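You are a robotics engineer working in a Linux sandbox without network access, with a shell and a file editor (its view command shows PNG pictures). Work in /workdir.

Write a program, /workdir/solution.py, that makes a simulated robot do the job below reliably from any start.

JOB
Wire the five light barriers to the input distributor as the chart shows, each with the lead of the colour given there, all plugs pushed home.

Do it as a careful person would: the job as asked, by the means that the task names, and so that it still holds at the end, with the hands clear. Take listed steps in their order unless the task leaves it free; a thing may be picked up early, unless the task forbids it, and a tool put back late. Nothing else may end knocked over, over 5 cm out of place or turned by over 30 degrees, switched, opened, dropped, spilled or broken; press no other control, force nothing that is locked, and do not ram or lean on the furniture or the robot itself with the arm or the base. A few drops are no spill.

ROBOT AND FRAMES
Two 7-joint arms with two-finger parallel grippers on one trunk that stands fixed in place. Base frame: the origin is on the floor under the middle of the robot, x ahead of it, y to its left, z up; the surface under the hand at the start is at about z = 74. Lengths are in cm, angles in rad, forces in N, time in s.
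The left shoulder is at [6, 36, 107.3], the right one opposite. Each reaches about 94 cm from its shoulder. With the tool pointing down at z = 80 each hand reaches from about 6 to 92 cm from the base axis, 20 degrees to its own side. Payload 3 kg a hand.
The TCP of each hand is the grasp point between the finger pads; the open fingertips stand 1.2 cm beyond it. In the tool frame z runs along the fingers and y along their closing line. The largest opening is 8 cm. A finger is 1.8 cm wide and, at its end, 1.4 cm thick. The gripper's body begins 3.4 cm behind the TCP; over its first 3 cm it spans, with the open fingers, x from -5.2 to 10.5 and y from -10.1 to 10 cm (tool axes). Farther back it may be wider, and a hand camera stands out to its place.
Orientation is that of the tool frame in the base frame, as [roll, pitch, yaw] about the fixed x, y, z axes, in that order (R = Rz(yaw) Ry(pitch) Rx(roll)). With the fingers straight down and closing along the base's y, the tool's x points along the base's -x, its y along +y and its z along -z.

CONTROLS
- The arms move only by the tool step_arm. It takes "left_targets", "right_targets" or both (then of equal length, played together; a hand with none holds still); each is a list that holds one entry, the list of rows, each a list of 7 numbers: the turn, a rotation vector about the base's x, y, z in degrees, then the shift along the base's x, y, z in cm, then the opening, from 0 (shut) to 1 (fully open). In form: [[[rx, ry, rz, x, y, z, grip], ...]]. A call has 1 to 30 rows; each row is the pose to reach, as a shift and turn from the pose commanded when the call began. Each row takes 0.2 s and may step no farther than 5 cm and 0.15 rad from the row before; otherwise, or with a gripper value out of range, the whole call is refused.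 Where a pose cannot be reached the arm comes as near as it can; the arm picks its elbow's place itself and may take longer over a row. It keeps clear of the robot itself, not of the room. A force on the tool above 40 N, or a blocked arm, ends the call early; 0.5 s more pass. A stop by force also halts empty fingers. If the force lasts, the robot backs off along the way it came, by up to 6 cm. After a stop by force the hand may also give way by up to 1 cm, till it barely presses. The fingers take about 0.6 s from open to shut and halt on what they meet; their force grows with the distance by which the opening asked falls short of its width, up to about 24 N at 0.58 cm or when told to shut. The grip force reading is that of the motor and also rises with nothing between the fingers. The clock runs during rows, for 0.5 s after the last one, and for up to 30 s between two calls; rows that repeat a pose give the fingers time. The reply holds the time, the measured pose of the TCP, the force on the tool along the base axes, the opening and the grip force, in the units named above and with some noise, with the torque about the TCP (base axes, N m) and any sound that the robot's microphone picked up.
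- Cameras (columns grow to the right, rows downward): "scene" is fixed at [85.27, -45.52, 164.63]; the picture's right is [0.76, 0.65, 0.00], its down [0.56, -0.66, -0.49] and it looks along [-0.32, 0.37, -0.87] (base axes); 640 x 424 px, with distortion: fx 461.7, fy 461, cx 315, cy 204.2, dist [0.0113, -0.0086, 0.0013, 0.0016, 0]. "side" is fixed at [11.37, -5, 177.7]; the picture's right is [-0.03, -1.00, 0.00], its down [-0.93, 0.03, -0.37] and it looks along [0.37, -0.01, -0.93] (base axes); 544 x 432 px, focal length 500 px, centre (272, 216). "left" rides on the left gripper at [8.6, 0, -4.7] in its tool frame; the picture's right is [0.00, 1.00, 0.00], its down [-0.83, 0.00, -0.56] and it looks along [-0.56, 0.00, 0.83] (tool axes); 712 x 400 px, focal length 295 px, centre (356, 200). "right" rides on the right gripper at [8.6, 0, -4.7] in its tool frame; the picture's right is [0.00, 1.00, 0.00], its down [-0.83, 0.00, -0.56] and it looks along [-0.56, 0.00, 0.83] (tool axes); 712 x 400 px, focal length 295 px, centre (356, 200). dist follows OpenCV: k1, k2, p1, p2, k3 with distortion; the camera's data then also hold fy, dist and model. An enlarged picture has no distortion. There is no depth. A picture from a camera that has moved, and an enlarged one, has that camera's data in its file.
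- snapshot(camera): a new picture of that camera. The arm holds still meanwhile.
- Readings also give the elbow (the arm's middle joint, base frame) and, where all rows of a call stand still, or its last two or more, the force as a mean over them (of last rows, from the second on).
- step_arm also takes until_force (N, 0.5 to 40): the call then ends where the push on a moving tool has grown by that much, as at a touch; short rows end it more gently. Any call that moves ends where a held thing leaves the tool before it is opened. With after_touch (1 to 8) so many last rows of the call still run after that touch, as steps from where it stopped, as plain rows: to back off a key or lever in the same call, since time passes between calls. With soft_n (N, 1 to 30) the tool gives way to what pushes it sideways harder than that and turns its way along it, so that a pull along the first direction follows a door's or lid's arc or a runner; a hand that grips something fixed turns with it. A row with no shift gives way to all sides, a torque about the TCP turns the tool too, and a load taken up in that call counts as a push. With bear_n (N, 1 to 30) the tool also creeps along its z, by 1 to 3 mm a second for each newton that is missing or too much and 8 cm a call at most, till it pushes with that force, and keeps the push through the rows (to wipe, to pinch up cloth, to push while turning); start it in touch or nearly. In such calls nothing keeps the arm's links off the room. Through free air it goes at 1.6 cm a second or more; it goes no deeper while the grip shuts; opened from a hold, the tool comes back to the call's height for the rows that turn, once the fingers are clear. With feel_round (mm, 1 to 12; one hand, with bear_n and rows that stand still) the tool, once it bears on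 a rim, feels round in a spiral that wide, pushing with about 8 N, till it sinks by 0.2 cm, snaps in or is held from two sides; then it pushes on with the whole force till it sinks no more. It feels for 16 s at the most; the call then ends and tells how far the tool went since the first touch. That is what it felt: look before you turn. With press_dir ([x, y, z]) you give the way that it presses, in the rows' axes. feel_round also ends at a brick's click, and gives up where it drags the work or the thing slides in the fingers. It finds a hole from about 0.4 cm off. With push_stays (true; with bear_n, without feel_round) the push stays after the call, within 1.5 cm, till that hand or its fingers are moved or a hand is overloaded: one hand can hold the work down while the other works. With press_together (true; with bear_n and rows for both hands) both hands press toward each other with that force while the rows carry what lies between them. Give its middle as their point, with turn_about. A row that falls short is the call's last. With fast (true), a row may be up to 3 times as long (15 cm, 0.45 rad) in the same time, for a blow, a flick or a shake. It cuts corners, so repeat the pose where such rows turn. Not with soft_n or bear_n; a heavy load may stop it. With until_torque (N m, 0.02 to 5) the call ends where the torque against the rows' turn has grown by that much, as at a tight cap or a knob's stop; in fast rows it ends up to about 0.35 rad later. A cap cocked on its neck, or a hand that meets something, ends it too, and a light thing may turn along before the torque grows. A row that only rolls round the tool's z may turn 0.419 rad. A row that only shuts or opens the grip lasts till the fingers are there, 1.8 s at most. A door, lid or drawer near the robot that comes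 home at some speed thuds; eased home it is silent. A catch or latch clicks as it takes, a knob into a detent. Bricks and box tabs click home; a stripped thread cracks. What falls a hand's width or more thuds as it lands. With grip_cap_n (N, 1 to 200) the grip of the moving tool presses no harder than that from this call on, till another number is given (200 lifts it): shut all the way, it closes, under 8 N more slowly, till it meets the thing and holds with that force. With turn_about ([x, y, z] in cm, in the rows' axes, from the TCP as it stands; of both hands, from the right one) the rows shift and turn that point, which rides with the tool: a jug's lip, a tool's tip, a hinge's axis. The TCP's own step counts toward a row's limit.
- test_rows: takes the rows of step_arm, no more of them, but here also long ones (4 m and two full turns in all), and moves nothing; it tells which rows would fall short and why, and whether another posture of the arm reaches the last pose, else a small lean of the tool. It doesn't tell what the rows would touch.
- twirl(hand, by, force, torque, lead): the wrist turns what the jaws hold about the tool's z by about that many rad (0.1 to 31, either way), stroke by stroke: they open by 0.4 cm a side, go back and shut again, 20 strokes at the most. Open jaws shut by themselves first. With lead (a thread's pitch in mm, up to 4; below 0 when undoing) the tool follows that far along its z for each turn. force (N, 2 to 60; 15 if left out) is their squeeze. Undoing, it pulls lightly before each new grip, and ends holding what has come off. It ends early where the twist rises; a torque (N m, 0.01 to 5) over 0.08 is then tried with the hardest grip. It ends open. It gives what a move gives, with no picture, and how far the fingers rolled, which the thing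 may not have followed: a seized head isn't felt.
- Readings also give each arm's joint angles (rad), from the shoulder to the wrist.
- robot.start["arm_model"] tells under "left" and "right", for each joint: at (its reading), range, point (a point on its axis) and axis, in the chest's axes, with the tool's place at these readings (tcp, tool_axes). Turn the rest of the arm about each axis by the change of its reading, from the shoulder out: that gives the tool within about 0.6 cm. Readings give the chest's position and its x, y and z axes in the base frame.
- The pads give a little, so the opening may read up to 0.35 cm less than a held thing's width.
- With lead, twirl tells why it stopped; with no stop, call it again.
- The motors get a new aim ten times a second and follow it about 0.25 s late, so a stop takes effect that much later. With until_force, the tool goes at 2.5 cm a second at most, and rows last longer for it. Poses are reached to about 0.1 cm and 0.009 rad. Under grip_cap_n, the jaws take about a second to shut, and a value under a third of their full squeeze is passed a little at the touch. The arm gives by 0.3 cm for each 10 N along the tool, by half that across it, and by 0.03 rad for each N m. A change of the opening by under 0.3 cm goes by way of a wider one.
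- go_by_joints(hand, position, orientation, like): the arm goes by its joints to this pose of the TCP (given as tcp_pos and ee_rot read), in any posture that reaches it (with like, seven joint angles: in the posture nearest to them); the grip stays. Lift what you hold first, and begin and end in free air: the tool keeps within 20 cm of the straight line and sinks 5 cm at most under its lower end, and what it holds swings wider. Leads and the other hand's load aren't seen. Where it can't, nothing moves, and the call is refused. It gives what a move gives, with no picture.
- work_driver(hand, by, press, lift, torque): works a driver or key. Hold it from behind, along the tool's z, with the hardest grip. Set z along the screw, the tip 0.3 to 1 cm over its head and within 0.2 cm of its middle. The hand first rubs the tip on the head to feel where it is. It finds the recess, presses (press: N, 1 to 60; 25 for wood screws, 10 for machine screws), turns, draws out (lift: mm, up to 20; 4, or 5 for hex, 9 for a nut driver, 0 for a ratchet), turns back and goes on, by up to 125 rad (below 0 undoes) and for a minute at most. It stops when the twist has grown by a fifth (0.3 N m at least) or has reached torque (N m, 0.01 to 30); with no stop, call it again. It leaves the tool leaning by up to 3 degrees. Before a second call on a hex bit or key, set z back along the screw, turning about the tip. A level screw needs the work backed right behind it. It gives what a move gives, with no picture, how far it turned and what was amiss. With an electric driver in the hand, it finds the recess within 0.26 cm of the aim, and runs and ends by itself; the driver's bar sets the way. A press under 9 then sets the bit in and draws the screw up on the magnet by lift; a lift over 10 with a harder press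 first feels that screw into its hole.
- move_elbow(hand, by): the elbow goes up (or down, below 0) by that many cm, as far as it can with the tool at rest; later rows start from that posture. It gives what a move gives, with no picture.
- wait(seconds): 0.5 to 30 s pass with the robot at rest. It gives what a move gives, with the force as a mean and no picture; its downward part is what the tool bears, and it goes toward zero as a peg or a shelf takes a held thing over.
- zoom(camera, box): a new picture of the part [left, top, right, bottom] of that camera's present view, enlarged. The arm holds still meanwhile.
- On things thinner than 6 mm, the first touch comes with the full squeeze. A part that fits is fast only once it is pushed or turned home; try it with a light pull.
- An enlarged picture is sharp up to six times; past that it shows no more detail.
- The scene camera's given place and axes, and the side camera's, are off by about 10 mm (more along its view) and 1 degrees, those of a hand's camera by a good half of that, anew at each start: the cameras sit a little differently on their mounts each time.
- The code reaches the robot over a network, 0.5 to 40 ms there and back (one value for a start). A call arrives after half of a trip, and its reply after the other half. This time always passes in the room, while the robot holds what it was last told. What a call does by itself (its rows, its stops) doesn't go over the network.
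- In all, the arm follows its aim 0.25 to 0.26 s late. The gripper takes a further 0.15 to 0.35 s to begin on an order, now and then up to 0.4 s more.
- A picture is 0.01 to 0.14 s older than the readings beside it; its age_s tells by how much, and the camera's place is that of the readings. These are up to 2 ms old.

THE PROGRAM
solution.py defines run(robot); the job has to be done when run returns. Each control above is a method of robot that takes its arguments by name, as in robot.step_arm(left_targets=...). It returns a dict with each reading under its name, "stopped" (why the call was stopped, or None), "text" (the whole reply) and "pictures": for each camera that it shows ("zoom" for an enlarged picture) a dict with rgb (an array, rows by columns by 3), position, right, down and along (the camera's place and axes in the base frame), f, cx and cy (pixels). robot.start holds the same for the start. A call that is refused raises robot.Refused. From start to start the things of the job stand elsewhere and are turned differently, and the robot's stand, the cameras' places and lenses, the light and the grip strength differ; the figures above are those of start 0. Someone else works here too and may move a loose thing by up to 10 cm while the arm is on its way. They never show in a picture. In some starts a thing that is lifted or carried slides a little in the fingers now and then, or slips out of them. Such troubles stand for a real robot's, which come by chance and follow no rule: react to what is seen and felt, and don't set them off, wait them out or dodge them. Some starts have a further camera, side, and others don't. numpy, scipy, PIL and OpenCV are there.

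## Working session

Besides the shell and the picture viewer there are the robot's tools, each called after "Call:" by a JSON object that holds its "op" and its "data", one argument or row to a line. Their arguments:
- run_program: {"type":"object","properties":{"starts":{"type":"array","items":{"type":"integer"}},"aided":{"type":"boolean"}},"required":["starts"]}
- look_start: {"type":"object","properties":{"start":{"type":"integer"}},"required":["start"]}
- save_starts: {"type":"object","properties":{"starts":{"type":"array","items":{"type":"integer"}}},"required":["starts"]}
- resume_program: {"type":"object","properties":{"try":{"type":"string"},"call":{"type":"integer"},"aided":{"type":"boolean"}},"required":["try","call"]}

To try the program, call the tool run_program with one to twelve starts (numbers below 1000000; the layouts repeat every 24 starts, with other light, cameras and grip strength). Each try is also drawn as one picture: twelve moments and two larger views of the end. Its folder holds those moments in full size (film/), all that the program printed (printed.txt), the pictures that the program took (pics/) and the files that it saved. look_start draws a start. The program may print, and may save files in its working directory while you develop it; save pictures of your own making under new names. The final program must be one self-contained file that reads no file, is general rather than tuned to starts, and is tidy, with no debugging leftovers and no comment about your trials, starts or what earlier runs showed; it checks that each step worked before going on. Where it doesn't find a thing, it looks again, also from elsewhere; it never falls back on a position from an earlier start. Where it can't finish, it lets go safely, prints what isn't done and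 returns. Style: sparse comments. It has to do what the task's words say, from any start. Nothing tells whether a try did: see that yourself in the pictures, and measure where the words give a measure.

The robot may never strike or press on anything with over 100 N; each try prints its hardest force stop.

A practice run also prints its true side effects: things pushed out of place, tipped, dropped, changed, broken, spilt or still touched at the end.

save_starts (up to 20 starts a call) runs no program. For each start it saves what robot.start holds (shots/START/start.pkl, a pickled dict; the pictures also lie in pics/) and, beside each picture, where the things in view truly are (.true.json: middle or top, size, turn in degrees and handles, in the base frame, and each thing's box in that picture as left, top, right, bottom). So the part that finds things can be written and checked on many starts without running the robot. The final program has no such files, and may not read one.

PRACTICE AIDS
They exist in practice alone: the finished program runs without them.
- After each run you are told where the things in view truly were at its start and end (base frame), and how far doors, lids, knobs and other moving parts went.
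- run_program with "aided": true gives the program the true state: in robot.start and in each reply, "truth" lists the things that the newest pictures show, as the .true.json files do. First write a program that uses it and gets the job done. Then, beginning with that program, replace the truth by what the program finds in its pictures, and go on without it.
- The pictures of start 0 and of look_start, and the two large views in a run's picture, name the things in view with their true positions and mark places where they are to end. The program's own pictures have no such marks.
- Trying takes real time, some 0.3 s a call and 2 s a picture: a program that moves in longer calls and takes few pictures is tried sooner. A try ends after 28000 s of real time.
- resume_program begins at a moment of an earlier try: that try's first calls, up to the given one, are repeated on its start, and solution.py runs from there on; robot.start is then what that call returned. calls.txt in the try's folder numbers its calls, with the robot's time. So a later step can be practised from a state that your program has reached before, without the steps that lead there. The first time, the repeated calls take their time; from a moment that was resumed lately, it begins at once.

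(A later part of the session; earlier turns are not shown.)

```bash
cd /workdir; cat src/g_grasps.py src/h_plans.py
```

```text
# ---------------------------------------------------------------- grasps

FINGER_END, FINGER_THICKNESS, FINGER_HALF_WIDTH = 1.2, 1.4, 0.9
TANGLE_COST = 10.0
OVERREACH = 13.0
SEATING_PITCHES = (0, 4, -5, -9, -13, -16)
SHOULDERS = {hand: np.array([6.0, 36.0 * SIDE[hand], 107.3]) for hand in HANDS}
# The undersides of gripper body, bracket and camera, and a finger from its pad outward (tool axes).
BODY_POINTS = np.vstack([combinations((-2.2, -0.8, 0.8, 2.2), np.linspace(-10.4, 10.4, 19), [-3.4]),
                         combinations((-3.4, 3.4), np.linspace(-10.4, 10.4, 15), [-4.5]),
                         combinations((-5.5, -4.4, 5), (-2.2, 0, 2.2), [-4.5]),
                         combinations((6.4, 7.9, 9.4, 10.8), (-2.5, -0.8, 0.8, 2.5), [-3.3])])
FINGER_POINTS = np.vstack([combinations((-FINGER_HALF_WIDTH, 0, FINGER_HALF_WIDTH), (0, 0.7, FINGER_THICKNESS),
                                        [FINGER_END]), combinations((-1.1, 1.1), (0.5, 2.2), [-1.0])])


def arm_strain(hand, places, angles):
    """Zero for an easy pose, more as the wrist twists, infinite out of reach; also the yaw to go by."""
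    wrist = places - 21 * tool_axes(angles)[..., 2] - SHOULDERS[hand]
    bearing = yaw_of(wrist)
    twist = wrap(SIDE[hand] * (angles[..., 0] - bearing) + 45) - 45
    within = (np.linalg.norm(wrist, axis=-1) < 79.2) & (twist < 124) & (twist > -195)
    strain = 0.06 * beyond(twist, 110) + 0.02 * beyond(-twist, 90)
    return np.where(within, strain, np.inf), bearing + SIDE[hand] * twist


def clearances(bench, heights, places, angles, openings):
    """How far the gripper's body and its fingers stay above what is under them."""
    axes = np.swapaxes(tool_axes(angles), 1, 2)
    finger = FINGER_POINTS + 0.5 * np.multiply.outer(openings, [0, 1, 0])[:, None]
    heights = cv2.dilate(heights, np.ones((3, 3), np.uint8))
    gaps = []
    for points in (BODY_POINTS[None], np.concatenate([finger, finger * [1, -1, 1]], axis=1)):
        points = places[:, None] + points @ axes
        gaps.append((points[..., 2] - TABLE - heights[bench.index(points)]).min(axis=1))
    return gaps


class Grasp:
    """How a hand takes a plug, or a piece of cable: where along it, how far off square and how deep."""

    def __init__(self, hand, plug, along, skew, pitch, roll, depth, opening, cost=0.0, on_cable=False):
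        self.hand, self.plug, self.along, self.opening = hand, plug, along, opening
        self.skew, self.pitch, self.roll, self.depth = skew, pitch, roll, depth
        self.cost, self.on_cable = cost, on_cable
        self.tangled = cost >= TANGLE_COST
        self.reversal = 180 if abs(skew) > 90 else 0
        self.refuge = None

    def pose(self, plug, skew, roll):
        angles = np.array([plug.yaw + skew, self.pitch, roll])
        place = plug.at(self.along) - self.depth * tool_axes(angles)[:, 2]
        return Pose(place, arm_strain(self.hand, place, angles)[1], self.pitch, roll)

    def taking_pose(self):
        return self.pose(self.plug, self.skew, self.roll)

    def short_of(self, pose, distance):
        """The pose from which the held plug has that far to go, nose first."""
        return pose.shifted(-distance * heading(pose.angles[0] + self.reversal))

    def seating_pose(self, socket):
        """The pose at which the plug, squared by the fingers, is home."""
        return self.pose(socket, 0, 0)


def grasp_costs(layout, heights, hand, colour, points, yaws, options, radius):
    """Costs and openings for taking a round thing at these points, with options of skew, pitch, roll and depth."""
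    skew, pitch, roll, depth = options.T
    angles = np.column_stack([yaws + skew, pitch, roll])
    axes = tool_axes(angles)
    places = points - depth[:, None] * axes[..., 2]
    slant = np.radians(np.abs(wrap(2 * skew) / 2))
    openings = 2 * radius / np.cos(slant) + 2 * FINGER_HALF_WIDTH * np.tan(slant) + 0.9
    body, fingers = clearances(layout.bench, heights, places, angles, openings)
    lengthwise = np.array([-1.05, -0.7, -0.35, 0, 0.35, 0.7, 1.05])[:, None, None] * heading(angles[:, 0])
    across = np.linspace(-1, 1, 25)[:, None] * (openings / 2 + FINGER_THICKNESS + 0.1)
    swept = layout.bench.index(points + lengthwise[:, None] + across[..., None] * heading(angles[:, 0] + 90))
    foreign = layout.foreign[colour][swept]
    beside = (layout.any_cable[swept] if radius == PLUG_RADIUS else foreign).max(axis=(0, 1))
    on_top = foreign[:, 11:14].min(axis=1).max(axis=0)
    costs = (arm_strain(hand, places, angles)[0] + 2.3 * slant + 0.04 * np.abs(pitch) + 0.06 * np.abs(roll)
             + 1.5 * beyond(0.6, body) + np.where(fingers < 0.46, 5, 0.5) * beyond(beside, 0.2)
             + TANGLE_COST * (layout.aloft[swept].max(axis=(0, 1)) > 0.35))
    own_side = SIDE[hand] * layout.bench.local(points)[:, 1] > -OVERREACH
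    alone = (on_top < 0.4) & (heights[swept][1:-1, 6:-6].max(axis=(0, 1)) == 0)
    return np.where(own_side & alone & (body > 0.2) & (fingers > 0.02), costs, np.inf), openings


def seating_pitches(hand, socket):
    """The pitches at which the hand reaches the socket."""
    return [pitch for pitch in SEATING_PITCHES
            if arm_strain(hand, socket.middle, np.array([socket.yaw, pitch, 0]))[0] < np.inf]


def plug_grasp(layout, hand, plug, socket=None):
    """The hand's best grasp of the plug, fit for seating it if a socket is given; None if there is none."""
    if socket:
        options = combinations((3.0, 3.35, 3.7, 4.1), (0, -10, 10, -20, 20, -32, 32), seating_pitches(hand, socket)[:4],
                               (0, -4, 4, -8, 8), (0.68, 0.82, 0.96))
    else:
        options = combinations((1.1, 1.9, 2.7, 3.5, 4.3), (0, -20, 20, -40, 40, 180, 160, -160, 140, -140),
                               (0, -12, 12, 24), (0, -6, 6), (0.68, 0.82, 0.96))
    if plug in layout.unseen or not len(options):
        return None
    costs, openings = grasp_costs(layout, layout.heights(plug), hand, plug.colour, plug.at(options[:, :1]), plug.yaw,
                                  options[:, 1:], PLUG_RADIUS)
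    costs += 0.7 * np.abs(options[:, 0] - 3.7) + 0.5 * (np.abs(options[:, 1]) > 90) + 3.5 * (options[:, 4] - 0.68)
    stations = np.arange(-0.6, 4.4, 0.1)
    crossed = stations[layout.foreign[plug.colour][layout.bench.index(plug.at(stations[:, None]))] > 0.5]
    costs += TANGLE_COST * (options[:, 0] > min(crossed, default=np.inf))
    best = costs.argmin()
    return Grasp(hand, plug, *options[best], openings[best], costs[best]) if costs[best] < np.inf else None


def cable_grasp(layout, hand, plug, spoilt):
    """The hand's best grasp of the plug's cable, away from spoilt places, and the cable's length up to it."""
    course = layout.traces[plug.colour]
    course = course if layout.ends(plug.colour)[0] is plug else course[::-1]
    course = ndimage.uniform_filter1d(course, 5, axis=0, mode='nearest') + CABLE_RADIUS * UP
    lengths = np.concatenate([[0], np.cumsum(np.linalg.norm(np.diff(course, axis=0), axis=1))])
    seen = ndimage.minimum_filter1d(layout.cables[plug.colour][layout.bench.index(course)], 9) > 0.3
    spare = 14 if layout.other_end(plug) in layout.seated else 3
    usable = (lengths > 3) & (lengths < min(lengths[-1] - 2, CABLE_LENGTH - spare))
    spots = np.nonzero(seen & usable & (layout.bench.local(course)[:, 0] > 1.6 - BENCH_DEPTH))[0][::6]
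    if not len(spots):
        return None
    options = combinations(spots, (0, -25, 25, -50, 50, 180, 155, -155, 130, -130), [0], [0], [1.03])
    spots = options[:, 0].astype(int)
    yaws = yaw_of(course[np.maximum(spots - 5, 0)] - course[np.minimum(spots + 5, len(course) - 1)])
    costs, openings = grasp_costs(layout, layout.heights(None), hand, plug.colour, course[spots], yaws,
                                  options[:, 1:], CABLE_RADIUS + 0.2)
    costs += 0.06 * np.abs(lengths[spots] - 12) + sum(1.5 * beyond(3, flat_distance(course[spots], place)) for place in spoilt)
    best = costs.argmin()
    if costs[best] == np.inf:
        return None
    piece = Plug(plug.colour, course[spots[best]], heading(yaws[best]))
    return Grasp(hand, piece, 0, *options[best, 1:], openings[best], costs[best], on_cable=True), lengths[spots[best]]


# ---------------------------------------------------------------- plans

# Between the middles of a straight lead's plugs.
LEAD_SPAN = 53.3


def leash_reach(length, height):
    """How far off, along the table, a cable held at that height begins to drag its plug."""
    sag = 16.0
    return length - np.sqrt(height ** 2 + 2 * sag * height) + sag * np.arccosh(1 + height / sag)


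def crampedness(bench, points):
    """By how many cm a plug there is too near the devices for the gripper."""
    inward, leftward, _ = np.moveaxis(bench.local(points), -1, 0)
    return np.minimum(beyond(inward, -12.0), beyond(31.0, np.abs(leftward)))


def exposure(bench, points):
    """By how many cm a plug there is inside the area that plugged-in cables come to cover."""
    inward, leftward, _ = np.moveaxis(bench.local(points), -1, 0)
    return beyond(np.interp(inward, (-28, -16, -11), (12, 25, 28)), np.abs(leftward))


def taking_costs(layout, colour, points, yaws, hand):
    """How hard a plug of that colour would be for the hand to take up at these places."""
    bench = layout.bench
    inward, leftward, _ = np.moveaxis(bench.local(points), -1, 0)
    lengthwise = points + np.array([-1.5, 0, 1.7, 3.5])[:, None, None] * heading(yaws)
    room = (layout.room[colour][bench.index(lengthwise)] + np.array([0.5, 0, 0.4, 1.0])[:, None]).min(axis=0)
    costs = (crampedness(bench, points) + beyond(-inward, 24.5) + beyond(inward, -3) + beyond(np.abs(leftward), 38.0)
             + beyond(-SIDE[hand] * leftward, OVERREACH - 4)
             + (1.2 if layout.seated else 0.5) * beyond(3.2, room) + 2 * beyond(1.7, room))
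    for other in layout.loose:
        if other.colour != colour:
            costs = costs + 1.5 * beyond(4.5, flat_distance(points, other.middle))
    angles = np.column_stack([yaws, np.zeros((len(yaws), 2))])
    return costs + np.minimum(arm_strain(hand, points, angles)[0], 4)


def resting_costs(layout, colour, points, yaws, hand):
    """How bad these places are for a plug to wait until that hand seats it."""
    return taking_costs(layout, colour, points, yaws, hand) + 0.45 * exposure(layout.bench, points)


def stretch_costs(layout, colour, starts, ends):
    """How much a straight cable between these places lies on the other leads, above all on their plugs."""
    directions, lengths = unit((ends - starts) * [1, 1, 0]), flat_distance(ends, starts)[:, None]

    def along_and_aside(points):
        offsets = points - starts[:, None]
        return (offsets * directions[:, None]).sum(axis=2), np.cross(directions[:, None], offsets)[..., 2]

    costs = np.zeros(len(ends))
    for other in set(layout.traces) & set(layout.unfinished()) - {colour}:
        plugs = np.array([plug.at(2.8) for plug in layout.ends(other)])
        along, aside = along_and_aside(plugs)
        gaps = np.hypot(along - np.clip(along, 2, lengths - 2), aside)
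        costs += (0.5 * beyond(3.2, gaps) + 3 * beyond(1.7, gaps)).sum(axis=1)
        along, aside = along_and_aside(layout.traces[other][::12])
        aside = aside * (along > 0) * (along < lengths)
        crosses = (aside.min(axis=1) < 0) & (aside.max(axis=1) > 0)
        costs += crosses * (2.0 if crampedness(layout.bench, plugs).max() > 2 else 0.4)
    return costs


def laying_poses(layout, grasp, points, yaws):
    """Places and yaws of the hand that holds the plug at these points and yaws, and their costs."""
    angles = np.column_stack([yaws + grasp.reversal, np.full((len(yaws), 2), [grasp.pitch, grasp.roll])])
    places = points + (3.5 - grasp.along) * heading(yaws) - (grasp.depth + 0.1) * tool_axes(angles)[..., 2]
    strain, hand_yaws = arm_strain(grasp.hand, places, angles)
    body, fingers = clearances(layout.bench, layout.heights(grasp.plug), places, angles, np.full(len(yaws), 2.6))
    return places, hand_yaws, (np.minimum(strain, 100) + 50 * ((body < 0.5) | (fingers < 0.02))
                               + 0.004 * np.abs(hand_yaws - grasp.taking_pose().angles[0]))


def plan_laying(layout, grasp, anchor, taker):
    """The pose in which to put the held plug down so that its cable lies straight, and how bad the lead then lies."""
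    bench, colour = layout.bench, grasp.plug.colour
    points = bench.world(combinations(np.arange(-27, -2), SIDE[grasp.hand] * np.arange(-8, 40, 1.5), [PLUG_RADIUS]))
    if anchor is None:
        start = grasp.plug.at(LEAD_SPAN - 10)
    else:
        start = anchor.at(PLUG_LENGTH + 10) if anchor in layout.seated else anchor.middle
    away, distance = unit((points - start) * [1, 1, 0]), flat_distance(points, start)
    turns, starts = yaw_of(away), np.broadcast_to(start, points.shape)
    places, yaws, costs = laying_poses(layout, grasp, points, turns)
    if anchor in layout.seated:
        costs += 0.06 * beyond(38, distance) + 10 * beyond(distance, 38)
    elif anchor is not None:
        starts = points - np.minimum(distance, LEAD_SPAN)[:, None] * away
        costs += 0.25 * beyond(LEAD_SPAN, distance) + resting_costs(layout, colour, starts, turns + 180, other_hand(taker))
    costs += resting_costs(layout, colour, points, turns, taker) + stretch_costs(layout, colour, starts, points)
    best = (costs + 0.03 * flat_distance(points, grasp.plug.middle)).argmin()
    return Pose(places[best], yaws[best], grasp.pitch, grasp.roll), costs[best]


def plan_spreading(layout, grasps):
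    """The poses in which both hands put a lead down straight."""
    bench, colour = layout.bench, grasps[0].plug.colour
    left, right, centre = combinations(np.arange(-26, -2), np.arange(-26, -2), np.arange(-9, 10, 1.5)).T
    half = np.sqrt(LEAD_SPAN ** 2 - (left - right) ** 2) / 2
    ends = {hand: bench.world(np.column_stack([inward, centre + SIDE[hand] * half, np.full(len(half), PLUG_RADIUS)]))
            for hand, inward in zip(HANDS, (left, right))}
    costs, choices = stretch_costs(layout, colour, *ends.values()), []
    for grasp in grasps:
        points = ends[grasp.hand]
        turns = yaw_of(points - ends[other_hand(grasp.hand)])
        places, yaws, hand_costs = laying_poses(layout, grasp, points, turns)
        costs += hand_costs + resting_costs(layout, colour, points, turns, grasp.hand)
        choices.append((places, yaws))
    best = costs.argmin()
    return [Pose(places[best], yaws[best], grasp.pitch, grasp.roll) for grasp, (places, yaws) in zip(grasps, choices)]


def plan_sliding(layout, grasp, taker):
    """The pose to which the held plug is best slid along the table, out from among the cables."""
    plug, bench = grasp.plug, layout.bench
    bearings, lengths = combinations(range(0, 360, 20), np.arange(1.5, 12, 1.5)).T
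    points = plug.middle + lengths[:, None] * heading(bearings)
    turns = np.full(len(points), plug.yaw)
    places, yaws, costs = laying_poses(layout, grasp, points, turns)
    blocked = (layout.heights(plug)[bench.index(points + 3.5 * plug.direction)] > 0) * 50
    costs = np.maximum.accumulate((costs + blocked).reshape(18, -1), axis=1).ravel()
    arches = bench.cells[layout.aloft > 0.4]
    if len(arches):
        dragged = (distance_to(points, arches[::4]) < 1.5).reshape(18, -1).cumsum(axis=1).ravel()
        costs += 0.25 * dragged * lengths
    costs += taking_costs(layout, plug.colour, points, turns, taker) + 0.15 * beyond(lengths, 5) + 0.5 * beyond(4, lengths)
    best = costs.argmin()
    return Pose(places[best], yaws[best], grasp.pitch, grasp.roll)


Tow = collections.namedtuple('Tow', 'start end plug cost')


def plan_tow(layout, grasp, plug, length, taker):
    """Two places for the hand, between which it drags the plug into the open, and where that then lies."""
    bench, hand = layout.bench, grasp.hand
    spots = combinations(np.arange(-27, -12, 1.5), SIDE[hand] * np.arange(-8, 39, 2), (4, 8, 13, 20, 28, 36))
    ends, heights = bench.world(spots), spots[:, 2]
    reach, distance = leash_reach(length, heights), flat_distance(ends, plug.middle)
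    toward = unit((plug.middle - ends) * [1, 1, 0])
    rests = ends * [1, 1, 0] + reach[:, None] * toward + plug.middle[2] * UP
    costs = (taking_costs(layout, plug.colour, rests, yaw_of(toward), taker) + 0.5 * crampedness(bench, rests + 2 * toward)
             + (0.08 if layout.lying_over(plug.colour) or layout.seated else 0.03) * heights + 0.03 * (distance - reach)
             + arm_strain(hand, ends, 0 * ends)[0])
    anchor = layout.other_end(plug)
    if anchor in layout.seated:
        costs[np.linalg.norm(ends - anchor.at(PLUG_LENGTH), axis=1) > CABLE_LENGTH - length - 1] = np.inf
    if not grasp.on_cable:
        costs[(heights < 20) | (SIDE[hand] * (spots[:, 1] - bench.local(rests)[:, 1]) < 28)] = np.inf
    costs[(distance < reach + 5) | (heights ** 2 + 32 * heights > length ** 2)] = np.inf
    best = costs.argmin()
    if costs[best] == np.inf:
        return None
    return Tow(ends[best] + (distance[best] - reach[best] + 2) * toward[best], ends[best],
               Plug(plug.colour, rests[best] + 3.5 * toward[best], toward[best]), costs[best])


def seated_course(socket, partner):
    """Roughly how a cable will lie from that socket to its other plug, which it may have to drag along."""
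    share = np.linspace(0, 1, 30)[:, None]
    start, end = socket.at(PLUG_LENGTH), partner.at(PLUG_LENGTH)
    for slack in np.arange(-30, 30):
        tail = end + beyond(-slack, 0) * unit(start - 12 * socket.direction - end)
        handle = 10 + beyond(slack, 0)
        course = ((1 - share) ** 3 * start + 3 * (1 - share) ** 2 * share * (start - handle * socket.direction)
                  + 3 * (1 - share) * share ** 2 * (tail - handle * partner.direction) + share ** 3 * tail)
        if slack > -20 and flat_distance(course[1:], course[:-1]).sum() > CABLE_LENGTH - 2:
            break
    return course


def seating_cost(layout, grasp, socket):
    """Low for a lead that lies on top and in front, high where its cable would come to lie on other plugs."""
    plug, bench, partner = grasp.plug, layout.bench, layout.other_end(grasp.plug)
    inward = bench.local(plug.middle)[0]
    cost = 16 + 0.15 * inward - 0.3 * exposure(bench, plug.middle) + 0.3 * grasp.cost
    cost -= 2 if partner in layout.seated else 2 * beyond(-inward, 26.5)
    cost += sum(1.5 if set(layout.ends(other)) & set(layout.seated) else 4 for other in layout.lying_over(plug.colour))
    course = seated_course(socket, partner or plug)
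    way = np.linspace(plug.middle, socket.at(14), 20)
    for other in layout.loose:
        if other.colour != plug.colour:
            cost += 1.6 * beyond(5, distance_to(other.at(2.5), course[:21])) + 0.4 * beyond(4, distance_to(other.middle, way))
    drag = flat_distance(course[-1], partner.at(PLUG_LENGTH)) if partner in layout.loose else 0
    if drag > 1:
        rest = course[-1] + 3 * partner.direction
        cost += 0.25 * drag + 3 * min(drag, crampedness(bench, rest))
        cost += 1.5 * beyond(3, layout.room[plug.colour][bench.index(rest)])
    return cost


class Step:
    """One trip of a hand: it seats the plug that it takes, lays or slides it to a pose, or tows the other end."""

    def __init__(self, cost, grasp, socket=None, pose=None, tow=None):
        self.cost, self.grasp, self.socket, self.pose, self.tow = cost, grasp, socket, pose, tow
        kind = 'seat' if socket else 'lay' if pose else 'pull' if grasp.on_cable else 'spread'
        self.key = (grasp.plug.colour, grasp.hand, kind)


def share_out(layout, sockets):
    """The hand that is to seat each loose plug."""
    takers = {}
    for colour in layout.unfinished():
        plugs = sorted((plug for plug in layout.ends(colour) if plug not in layout.seated),
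                       key=lambda plug: -plug.middle[1])
        hands = [hand for hand in HANDS if sockets[colour][hand] not in layout.seated]
        if len(plugs) == 1 and len(hands) == 2 and layout.bench.local(plugs[0].middle)[1] < 0:
            hands.reverse()
        takers.update(zip(plugs, hands))
    return takers


def freeing_steps(layout, plug, taker, spoilt):
    """Steps that bring a plug to where it can be taken: by itself, by the lead's other plug or by the cable."""
    partner, over = layout.other_end(plug), layout.lying_over(plug.colour)
    cost = 2 + 2 * len(over) + (0 if crampedness(layout.bench, plug.middle) > 1 else 16 if over else 4)
    grasps = [grasp for hand in HANDS if (grasp := plug_grasp(layout, hand, plug))]
    grasp = min(grasps, key=lambda grasp: grasp.cost + 3 * (grasp.hand != taker), default=None)
    if grasp and grasp.tangled:
        yield Step(cost + 0.5 * grasp.cost, grasp, pose=plan_sliding(layout, grasp, taker))
    elif grasp:
        pose, badness = plan_laying(layout, grasp, partner, taker)
        yield Step(cost + 0.5 * grasp.cost + 0.3 * badness, grasp, pose=pose)
    cost += 6 * bool(layout.seated)
    grasp = partner in layout.loose and plug_grasp(layout, other_hand(taker), partner)
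    tow = grasp and not grasp.tangled and plan_tow(layout, grasp, plug, LEAD_SPAN + 4.2 - grasp.along, taker)
    if tow:
        yield Step(cost + 1 + 0.5 * grasp.cost + 0.3 * tow.cost, grasp, tow=tow)
    for puller in HANDS:
        grasp, length = cable_grasp(layout, puller, plug, spoilt) or (None, None)
        tow = grasp and not grasp.tangled and plan_tow(layout, grasp, plug, length + PLUG_LENGTH - 3.5, taker)
        if tow:
            yield Step(cost + 5 + 0.5 * grasp.cost + 0.3 * tow.cost, grasp, tow=tow)


def tidying_steps(layout, grasp):
    """A pull at the plug that gets its lead out of the way of the cables to come, if that is worth it."""
    plug, partner = grasp.plug, layout.other_end(grasp.plug)
    now = sum(resting_costs(layout, end.colour, end.middle[None], np.array([end.yaw]), hand)[0]
              for end, hand in ((plug, grasp.hand), (partner, other_hand(grasp.hand))))
    now += stretch_costs(layout, plug.colour, partner.middle[None], plug.middle[None])[0]
    pose, badness = plan_laying(layout, grasp, partner, grasp.hand)
    gain = now - badness - 0.3 * grasp.cost
    if gain > 1.5:
        yield Step(max(4 - 0.5 * gain, 1) + 2.5 * len(layout.lying_over(plug.colour)), grasp, pose=pose)


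def possible_steps(layout, sockets, spoilt, handled):
    """The steps that could come next; `sockets[colour][hand]` is where that hand has a plug to put."""
    takers = share_out(layout, sockets)
    grasps = {plug: plug_grasp(layout, hand, plug, sockets[plug.colour][hand]) for plug, hand in takers.items()}
    ready = [plug for plug, grasp in grasps.items() if grasp and not grasp.tangled]
    for plug, hand in takers.items():
        partner, socket = layout.other_end(plug), sockets[plug.colour][hand]
        doubtful = layout.on_a_cable(plug) or sum(flat_distance(plug.middle, place) < 3 for place in spoilt) > 1
        if plug in ready:
            cost = seating_cost(layout, grasps[plug], socket) + 8 * doubtful
            yield Step(cost + 10 * (partner in takers and partner not in ready), grasps[plug], socket)
            if partner in ready and not layout.seated and plug.colour not in handled:
                yield from tidying_steps(layout, grasps[plug])
        if plug not in ready or doubtful:
            yield from freeing_steps(layout, plug, hand, spoilt)
```

```bash
cd /workdir; cat src/d_bench.py src/e_plugs.py src/f_layout.py
```

```text
# ---------------------------------------------------------------- bench

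CELL = 0.2
BENCH_DEPTH, BENCH_LEFT, BENCH_RIGHT = 29.6, 49.0, -53.0
HOUSING_HEIGHT = 8.0


class Bench:
    """The frame at the foot of the devices' faces (inward, leftward, up) and maps laid out in it."""

    corner = np.array([-42.0, -60.0])
    shape = (300, 600)

    def __init__(self, rows):
        self.rows = rows
        self.yaw = float(np.mean([row.yaw for row in rows.values()]))
        self.axes = turn('z', self.yaw)
        self.origin = np.array([*np.mean([row.centre[:2] for row in rows.values()], axis=0), TABLE])
        self.solids = []
        for row in rows.values():
            foot, axes, half = np.array([*row.centre[:2], TABLE]), turn('z', row.yaw), 2 * row.pitch
            self.solids.append(box_corners(foot, axes, (0, 7), (-half - 2.4, half + 2.4), (0, HOUSING_HEIGHT)))
            self.solids.append(box_corners(foot, axes, (-0.6, 7), (-half - 4.5, half + 4.5), (0, 1.2)))
        self.cells = self.world(np.dstack([*self.corner[:, None, None] + CELL * np.indices(self.shape),
                                           np.zeros(self.shape)]))
        inward, leftward, _ = np.moveaxis(self.local(self.cells), -1, 0)
        self.heights = np.where((leftward > BENCH_LEFT) | (leftward < BENCH_RIGHT), 60.0,
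                                np.clip(10 * (inward - 11.5), 0, 30)).astype(np.float32)
        for solid in self.solids[::-1]:
            self.draw(self.heights, solid, float(solid[:, 2].max() - TABLE))

    def world(self, places):
        return self.origin + np.asarray(places, float) @ self.axes.T

    def local(self, points):
        return (np.asarray(points, float) - self.origin) @ self.axes

    def index(self, points):
        cells = np.rint((self.local(points)[..., :2] - self.corner) / CELL).astype(int)
        return np.clip(cells[..., 0], 0, self.shape[0] - 1), np.clip(cells[..., 1], 0, self.shape[1] - 1)

    def draw(self, image, points, value):
        fill_hull(image, ((self.local(points)[:, :2] - self.corner) / CELL)[:, ::-1], value)

    def carries(self, points):
        inward, leftward, _ = np.moveaxis(self.local(points), -1, 0)
        return (inward > -BENCH_DEPTH) & (inward < 7) & (leftward < BENCH_LEFT) & (leftward > BENCH_RIGHT)


# ---------------------------------------------------------------- plugs

PLUG_RADIUS, PLUG_LENGTH, NOSE_LENGTH, COLLAR_END = 0.75, 6.1, 1.25, 2.45
CABLE_RADIUS, CABLE_LENGTH = 0.22, 49.0
NOSE, COLLAR, BODY, HALO = 1, 2, 3, 4
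# Convex parts of a plug, each with (distance from the tip, radius) of its rings.
PLUG_PARTS = ((NOSE, ((0, 0.38), (0.15, 0.5), (1.25, 0.5))), (COLLAR, ((1.25, 0.75), (2.45, 0.75))),
              (BODY, ((2.45, 0.75), (4.9, 0.75), (5.3, 0.45))), (BODY, ((5.3, 0.45), (6.1, 0.32))))
CIRCLE = np.array([[math.cos(a), math.sin(a)] for a in np.linspace(0, 2 * math.pi, 20, endpoint=False)])


class Plug:
    def __init__(self, colour, tip, direction):
        self.colour, self.tip, self.direction = colour, np.asarray(tip, float), direction
        self.yaw = math.degrees(math.atan2(direction[1], direction[0]))
        self.side = np.array([-direction[1], direction[0], 0]) / math.hypot(direction[0], direction[1])
        self.middle = self.at(3.5)
        self.quality = 0.0

    def at(self, distance):
        return self.tip - distance * self.direction

    def moved(self, along=0.0, aside=0.0, swing=0.0):
        """Shifted, with the tip then swung by so many cm about the middle."""
        direction = unit(3.5 * self.direction + swing * self.side)
        middle = self.middle + along * self.direction + aside * self.side
        return Plug(self.colour, middle + 3.5 * direction, direction)

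    def parts(self, margin=0.0):
        (a, b, c), (x, y, _) = self.direction, self.side
        circle = CIRCLE @ np.array([self.side, [-c * y, c * x, a * y - b * x]])
        return [(kind, np.concatenate([self.at(s) + (radius + margin) * circle for s, radius in rings]))
                for kind, rings in PLUG_PARTS]

    def outline(self, margin=0.0, kinds=(NOSE, COLLAR, BODY)):
        return np.concatenate([points for kind, points in self.parts(margin) if kind in kinds])


class Socket(Plug):
    """A socket, as the plug that belongs in it lies when it is home."""

    def __init__(self, name, colour, mouth, inward):
        super().__init__(colour, mouth + NOSE_LENGTH * inward, inward)
        self.name = name


class Evidence:
    """What a view shows of the leads: the colour shares of those pixels that have the table behind them."""

    def __init__(self, view, bench, hidden=()):
        self.view = view
        height, width = view.rgb.shape[:2]
        pixels = np.dstack(np.meshgrid(np.arange(width), np.arange(height)))
        self.valid = (~view.covered_by([*hidden, *view.pads, *bench.solids])
                      & bench.carries(view.on_plane(pixels, bench.origin + 0.5 * UP, UP)))
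        rgb = cv2.GaussianBlur(view.rgb.astype(np.float32), (0, 0), 0.6)
        ratio = rgb / (np.median(rgb[self.valid | (self.valid.sum() < 5000)][::7], axis=0) + 1)
        grey = cv2.resize(np.where(self.valid, ratio.mean(axis=2), 1), None, fx=0.25, fy=0.25,
                          interpolation=cv2.INTER_AREA)
        size = 1 + 2 * int(0.45 * view.f / max(view.place[2] - TABLE, 8))
        level = cv2.blur(cv2.morphologyEx(grey, cv2.MORPH_CLOSE, np.ones((size, size))), (size, size))
        ratio /= np.clip(cv2.resize(level, (width, height)), 0.6, 1.5)[..., None]
        self.shares = {colour: share * self.valid for colour, share in colour_shares(ratio).items()}
        # Unlike a thin cable, a black plug is darker than the shadows around it.
        self.bodies = {**self.shares, 'black': self.shares['black'] * np.clip((0.82 - ratio.max(axis=2)) / 0.27, 0, 1)}


class Matcher:
    """Compares poses near that of a plug with the evidence."""

    def __init__(self, evidence, plug, reach=5.0):
        self.view = view = evidence.view
        pixels = view.project(box_corners(plug.middle, np.eye(3), (-reach, reach), (-reach, reach), (-1, 1)))
        low = np.maximum(pixels.min(axis=0), -30)
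        high = np.maximum(np.minimum(pixels.max(axis=0), np.add(view.rgb.shape[1::-1], 30)), low + 10)
        self.scale = max(1.0, 16 * ((plug.middle - view.place) @ view.axes[:, 2]) / view.f)
        self.low, size = low, tuple(np.minimum((high - low) * self.scale, 700).astype(int))
        warp = np.column_stack([self.scale * np.eye(2), -self.scale * low])
        covered = np.max([evidence.shares[colour] for colour in TINTS if colour != plug.colour], axis=0)
        self.own, self.dark, self.valid = (
            cv2.warpAffine(image.astype(np.float32), warp, size)
            for image in (evidence.bodies[plug.colour], evidence.bodies['black'], evidence.valid - 0.6 * covered))
        self.gains = {NOSE: self.dark - 0.5 * self.valid, BODY: self.own - 0.5 * self.valid,
                      COLLAR: -np.maximum(self.own, 0.4 * self.dark)}
        self.area = np.count_nonzero(self.draw(plug)) + 1

    def draw(self, plug, halo=False):
        labels = np.zeros(self.own.shape, np.uint8)
        parts = sorted(plug.parts(), key=lambda part: -np.linalg.norm(part[1][0] + part[1][-10] - 2 * self.view.place))
        if halo:
            parts = [(HALO, points) for _, points in plug.parts(0.7)] + parts
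        for kind, points in parts:
            fill_hull(labels, (self.view.project(points) - self.low) * self.scale, kind)
        return labels

    def score(self, plug):
        labels = self.draw(plug)
        return sum(float(gain[labels == kind].sum()) for kind, gain in self.gains.items()) / self.area

    def fit(self, plug, step=0.4):
        values = np.zeros(3)
        for size in (step, -step / 2):
            simplex = values + size * np.vstack([np.zeros(3), np.eye(3)])
            values = minimize(lambda v: -self.score(plug.moved(*v)), values, method='Nelder-Mead',
                              options=dict(initial_simplex=simplex, xatol=0.02, fatol=0.002, maxfev=120)).x
        return self.judge(plug.moved(*values))

    def judge(self, plug):
        """Gives the plug its quality, which is near 1 where the picture shows all its parts."""
        labels = self.draw(plug, halo=True)

        def mean(image, kind, unseen):
            part = labels == kind
            return float((image[part].sum() + 3 * unseen) / (self.valid[part].sum() + 3))

        seen = self.valid[labels == BODY].sum() / (np.count_nonzero(labels == BODY) + 1)
        plug.quality = min(1.0, 2 * seen) * (
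            mean(self.own, BODY, 0) - 0.6 * mean(self.own, HALO, 0) - 0.5 * mean(self.own, COLLAR, 0)
            - 0.4 * (1 - mean(self.dark, NOSE, 0.5)))
        return plug


def gap_at(evidence, socket):
    """How far the plug in the socket stands out from home, by its collar's rear edge; None if it isn't seen there."""
    toward = unit((evidence.view.place - socket.middle) * np.abs(socket.side + UP))
    distances = np.arange(1.6, 4.9, 0.02)
    ridge = grid(socket.tip + 0.68 * toward, -socket.direction, distances, socket.side, np.linspace(-0.35, 0.35, 9))
    profile = evidence.view.sample(ridge).mean(axis=1)
    unlike_body = np.linalg.norm(profile - np.median(profile[distances > 4.1], axis=0), axis=1)
    edge = ndimage.gaussian_filter1d(unlike_body, 4, order=1)[distances < 4.0].argmin()
    gap = distances[edge] - COLLAR_END
    plug = socket.moved(-gap)
    return gap if Matcher(evidence, plug).judge(plug).quality > 0.25 else None


def plug_patterns(yaw, reach=18):
    """What a plug at that yaw looks like from above, in the map of its own colour and in that of black."""
    ahead, left = CELL * np.mgrid[-reach:reach + 1, -reach:reach + 1]
    cos, sin, _ = heading(yaw)
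    distance, aside = 3.5 - cos * ahead - sin * left, np.abs(cos * left - sin * ahead)
    outside = aside - np.interp(distance, *np.concatenate([rings for _, rings in PLUG_PARTS]).T)
    nose, collar, body, halo = (part / part.sum() for part in (
        (outside < 0) & (distance > 0) & (distance < NOSE_LENGTH),
        (outside < 0) & (distance > NOSE_LENGTH) & (distance < COLLAR_END),
        (outside < 0) & (distance > COLLAR_END) & (distance < PLUG_LENGTH),
        (outside > 0.15) & (outside < 0.75) & (distance > 0) & (distance < PLUG_LENGTH)))
    return body - 0.6 * halo - 0.5 * collar, 0.4 * nose - 0.2 * collar


PATTERN_YAWS = np.arange(0, 360, 15)
PATTERNS = np.array([plug_patterns(yaw) for yaw in PATTERN_YAWS], np.float32)


def find_plugs(evidence, bench, colour, region):
    """Plugs of that colour that lie on the bench, in the region of its map."""
    level, size = bench.cells + PLUG_RADIUS * UP, PATTERNS.shape[-1]
    maps = np.array([evidence.view.sample(level, evidence.bodies[name]) for name in (colour, 'black')])
    maps *= evidence.view.shows(level)
    cells = np.nonzero(region & (cv2.blur(maps[0], (7, 7)) > 0.25))
    windows = sliding_window_view(np.pad(maps, [(0,), (size // 2,), (size // 2,)]), PATTERNS.shape[1:])[0]
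    matches = np.zeros((*bench.shape, len(PATTERNS)), np.float32)
    matches[cells] = np.tensordot(windows[cells], PATTERNS, [(1, 2, 3)] * 2)
    match, found = matches.max(axis=2), []
    peaks = np.argwhere((match > 0.62) & (match == ndimage.maximum_filter(match, 9)))
    for peak in sorted(map(tuple, peaks), key=lambda cell: -match[cell])[:3]:
        direction = heading(bench.yaw + PATTERN_YAWS[matches[peak].argmax()])
        guess = Plug(colour, level[peak] + 3.5 * direction, direction)
        found.append(Matcher(evidence, guess).fit(guess))
    return found


# ---------------------------------------------------------------- layout

# A seated plug's cable may still be off the table this far from it.
ARCH_LENGTH = 16.0


def cheapest_paths(cost, start):
    """The cost of the way from a cell to each other cell of a map, and each cell's predecessor."""
    nodes = np.arange(cost.size).reshape(cost.shape)
    pairs = [(nodes[:, :-1], nodes[:, 1:], 1), (nodes[:-1], nodes[1:], 1),
             (nodes[:-1, :-1], nodes[1:, 1:], 1.41), (nodes[:-1, 1:], nodes[1:, :-1], 1.41)]
    first, second = (np.concatenate([pair[k].ravel() for pair in pairs]) for k in (0, 1))
    steps = np.concatenate([np.full(pair[0].size, pair[2] * CELL / 2) for pair in pairs])
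    graph = csr_matrix((steps * (cost.flat[first] + cost.flat[second]), (first, second)), (cost.size,) * 2)
    return csgraph.dijkstra(graph, directed=False, indices=nodes[start], return_predecessors=True)


class Layout:
    """Where the loose plugs and the cables lie, each part of the bench taken from its steepest view."""

    def __init__(self, bench, views, seated):
        self.bench, self.seated = bench, seated
        self.loose, self.unseen = [], []
        evidences = [Evidence(view, bench, [plug.outline(0.3) for plug in seated]) for view in views]
        level = bench.cells + 0.3 * UP
        hidden = np.array([~e.view.shows(level, 15) | (e.view.sample(level, e.valid) < 0.5) for e in evidences])
        slants = 9 * hidden + [flat_distance(level, view.place) / (view.place[2] - TABLE) + 0.01 * view.place[2]
                               for view in views]
        flaws = slants + 4 * ndimage.uniform_filter(hidden.astype(float), (1, 19, 19))
        self.find_loose(evidences, (flaws < flaws.min(axis=0) + 0.1) & (bench.local(level)[..., 0] < 4) & ~hidden.all(axis=0))
        for evidence, plug in itertools.product(evidences, self.loose):
            for kind, points in plug.parts(0.3):
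                fill_hull(evidence.shares[plug.colour], evidence.view.project(points), 0)
                if kind != BODY:
                    fill_hull(evidence.shares['black'], evidence.view.project(points), 0)
        self.cables = {colour: np.choose(slants.argmin(axis=0), [e.view.sample(level, e.shares[colour])
                                                                 * e.view.shows(level) for e in evidences])
                       for colour in COLOURS}
        self.traces = {colour: self.trace(colour) for colour in COLOURS if self.ends(colour)}
        self.mend_black()
        self.any_cable = np.max(list(self.cables.values()), axis=0)
        self.foreign = {colour: np.max([share for other, share in self.cables.items() if other != colour], axis=0)
                        for colour in COLOURS}
        self.room = {colour: CELL * ndimage.distance_transform_edt(self.foreign[colour] < 0.4) for colour in COLOURS}
        self.aloft = np.max([np.zeros(bench.shape)] + [self.cables[plug.colour] * (
            flat_distance(level, plug.at(PLUG_LENGTH)) < ARCH_LENGTH) for plug in seated], axis=0)

    def find_loose(self, evidences, regions):
        found = [plug for evidence, region in zip(evidences, regions) for colour in self.unfinished()
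                 for plug in find_plugs(evidence, self.bench, colour, region)]
        for plug in sorted(found, key=lambda plug: -plug.quality):
            if (plug.quality > 0.42 and len(self.ends(plug.colour)) < 2
                    and all(math.dist(plug.middle, other.middle) > (3 if other.colour == plug.colour else 1.1)
                            for other in self.loose)):
                self.loose.append(plug)

    def mend_black(self):
        """Takes the shadows beside other leads out of the black cable's map, and fills it in over the plugs' noses."""
        course, fronts, others = np.zeros((3, *self.bench.shape), np.uint8)
        course[self.bench.index(self.traces.get('black', np.empty((0, 3))))] = 1
        others[np.max([self.cables[colour] for colour in TINTS], axis=0) > 0.3] = 1
        for plug in self.loose:
            self.bench.draw(fronts, plug.outline(kinds=(NOSE, COLLAR)), 1)
            self.bench.draw(others, plug.outline(), 1)
        near, black = ndimage.distance_transform_edt(course == 0), self.cables['black']
        apart = (black > 0.85) & (CELL * ndimage.distance_transform_edt(others == 0) > 1)
        apart = ndimage.binary_propagation(apart & (near >= 2.5), mask=black > 0.85) & (near >= 2.5)
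        self.cables['black'] = np.maximum(black * (apart | (near < 2.5)), fronts * (near < 1.5))

    def unfinished(self):
        return [colour for colour in COLOURS if sum(plug.colour == colour for plug in self.seated) < 2]

    def ends(self, colour):
        return [plug for plug in self.loose + self.seated + self.unseen if plug.colour == colour]

    def missing(self):
        return [colour for colour in COLOURS if len(self.ends(colour)) < 2]

    def other_end(self, plug):
        return next((other for other in self.ends(plug.colour) if other is not plug), None)

    def trace(self, colour):
        """The cable's course from the first of its known ends to the second, or as far as it is seen."""
        boots = [self.bench.index(plug.at(PLUG_LENGTH + 0.3)) for plug in self.ends(colour)]
        own, hidden = np.clip(1.5 * np.array([self.cables[colour], np.max(list(self.cables.values()), axis=0)]), 0, 1)
        costs, before = cheapest_paths(1 + (1 - own) * (14 - 9 * hidden), boots[0])
        if len(boots) == 2:
            path = [np.ravel_multi_index(boots[1], own.shape)]
        else:
            away = np.linalg.norm(self.bench.cells - self.bench.cells[boots[0]], axis=2)
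            path = [np.argmax(3.5 * away.ravel() - costs)]
        while before[path[-1]] >= 0:
            path.append(before[path[-1]])
        return self.bench.cells.reshape(-1, 3)[path[::-1]]

    def guess_missing(self):
        """Puts a stand-in for each unseen plug where its cable would end if it ran straight on."""
        for colour in self.missing():
            course = self.traces.get(colour, [])
            if len(course) > 30:
                direction = unit(course[-1] - course[-20])
                rest = max(CABLE_LENGTH - np.linalg.norm(np.diff(course[::5], axis=0), axis=1).sum(), 1)
                self.traces[colour] = np.vstack([course, course[-1] + np.outer(np.arange(CELL, rest, CELL), direction)])
                self.unseen.append(Plug(colour, self.traces[colour][-1] + PLUG_LENGTH * direction + PLUG_RADIUS * UP,
                                        direction))

    def lying_over(self, colour):
        """The colours of the other leads that cross on top of this one."""
        cells = self.bench.index(self.traces[colour])
        return {other for other in self.unfinished() if other != colour
                and np.clip(self.cables[other][cells] - self.cables[colour][cells] - 0.1, 0, 1).sum() > 0.5}

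    def on_a_cable(self, plug):
        """Whether another lead's cable crosses the plug, so that it may not lie level."""
        axis = plug.at(np.arange(0.6, 5.2, 0.3)[:, None])
        return any(distance_to(axis, course).min() < 0.35 for colour, course in self.traces.items() if colour != plug.colour)

    def heights(self, without):
        """A map of how high the solid things stand, but for one plug."""
        heights = self.bench.heights.copy()
        for plug in self.loose + self.seated:
            if plug is not without:
                top = np.zeros_like(heights)
                for _, points in plug.parts():
                    self.bench.draw(top, points, float(points[:, 2].max() - TABLE))
                np.maximum(heights, top, out=heights)
        return heights
```

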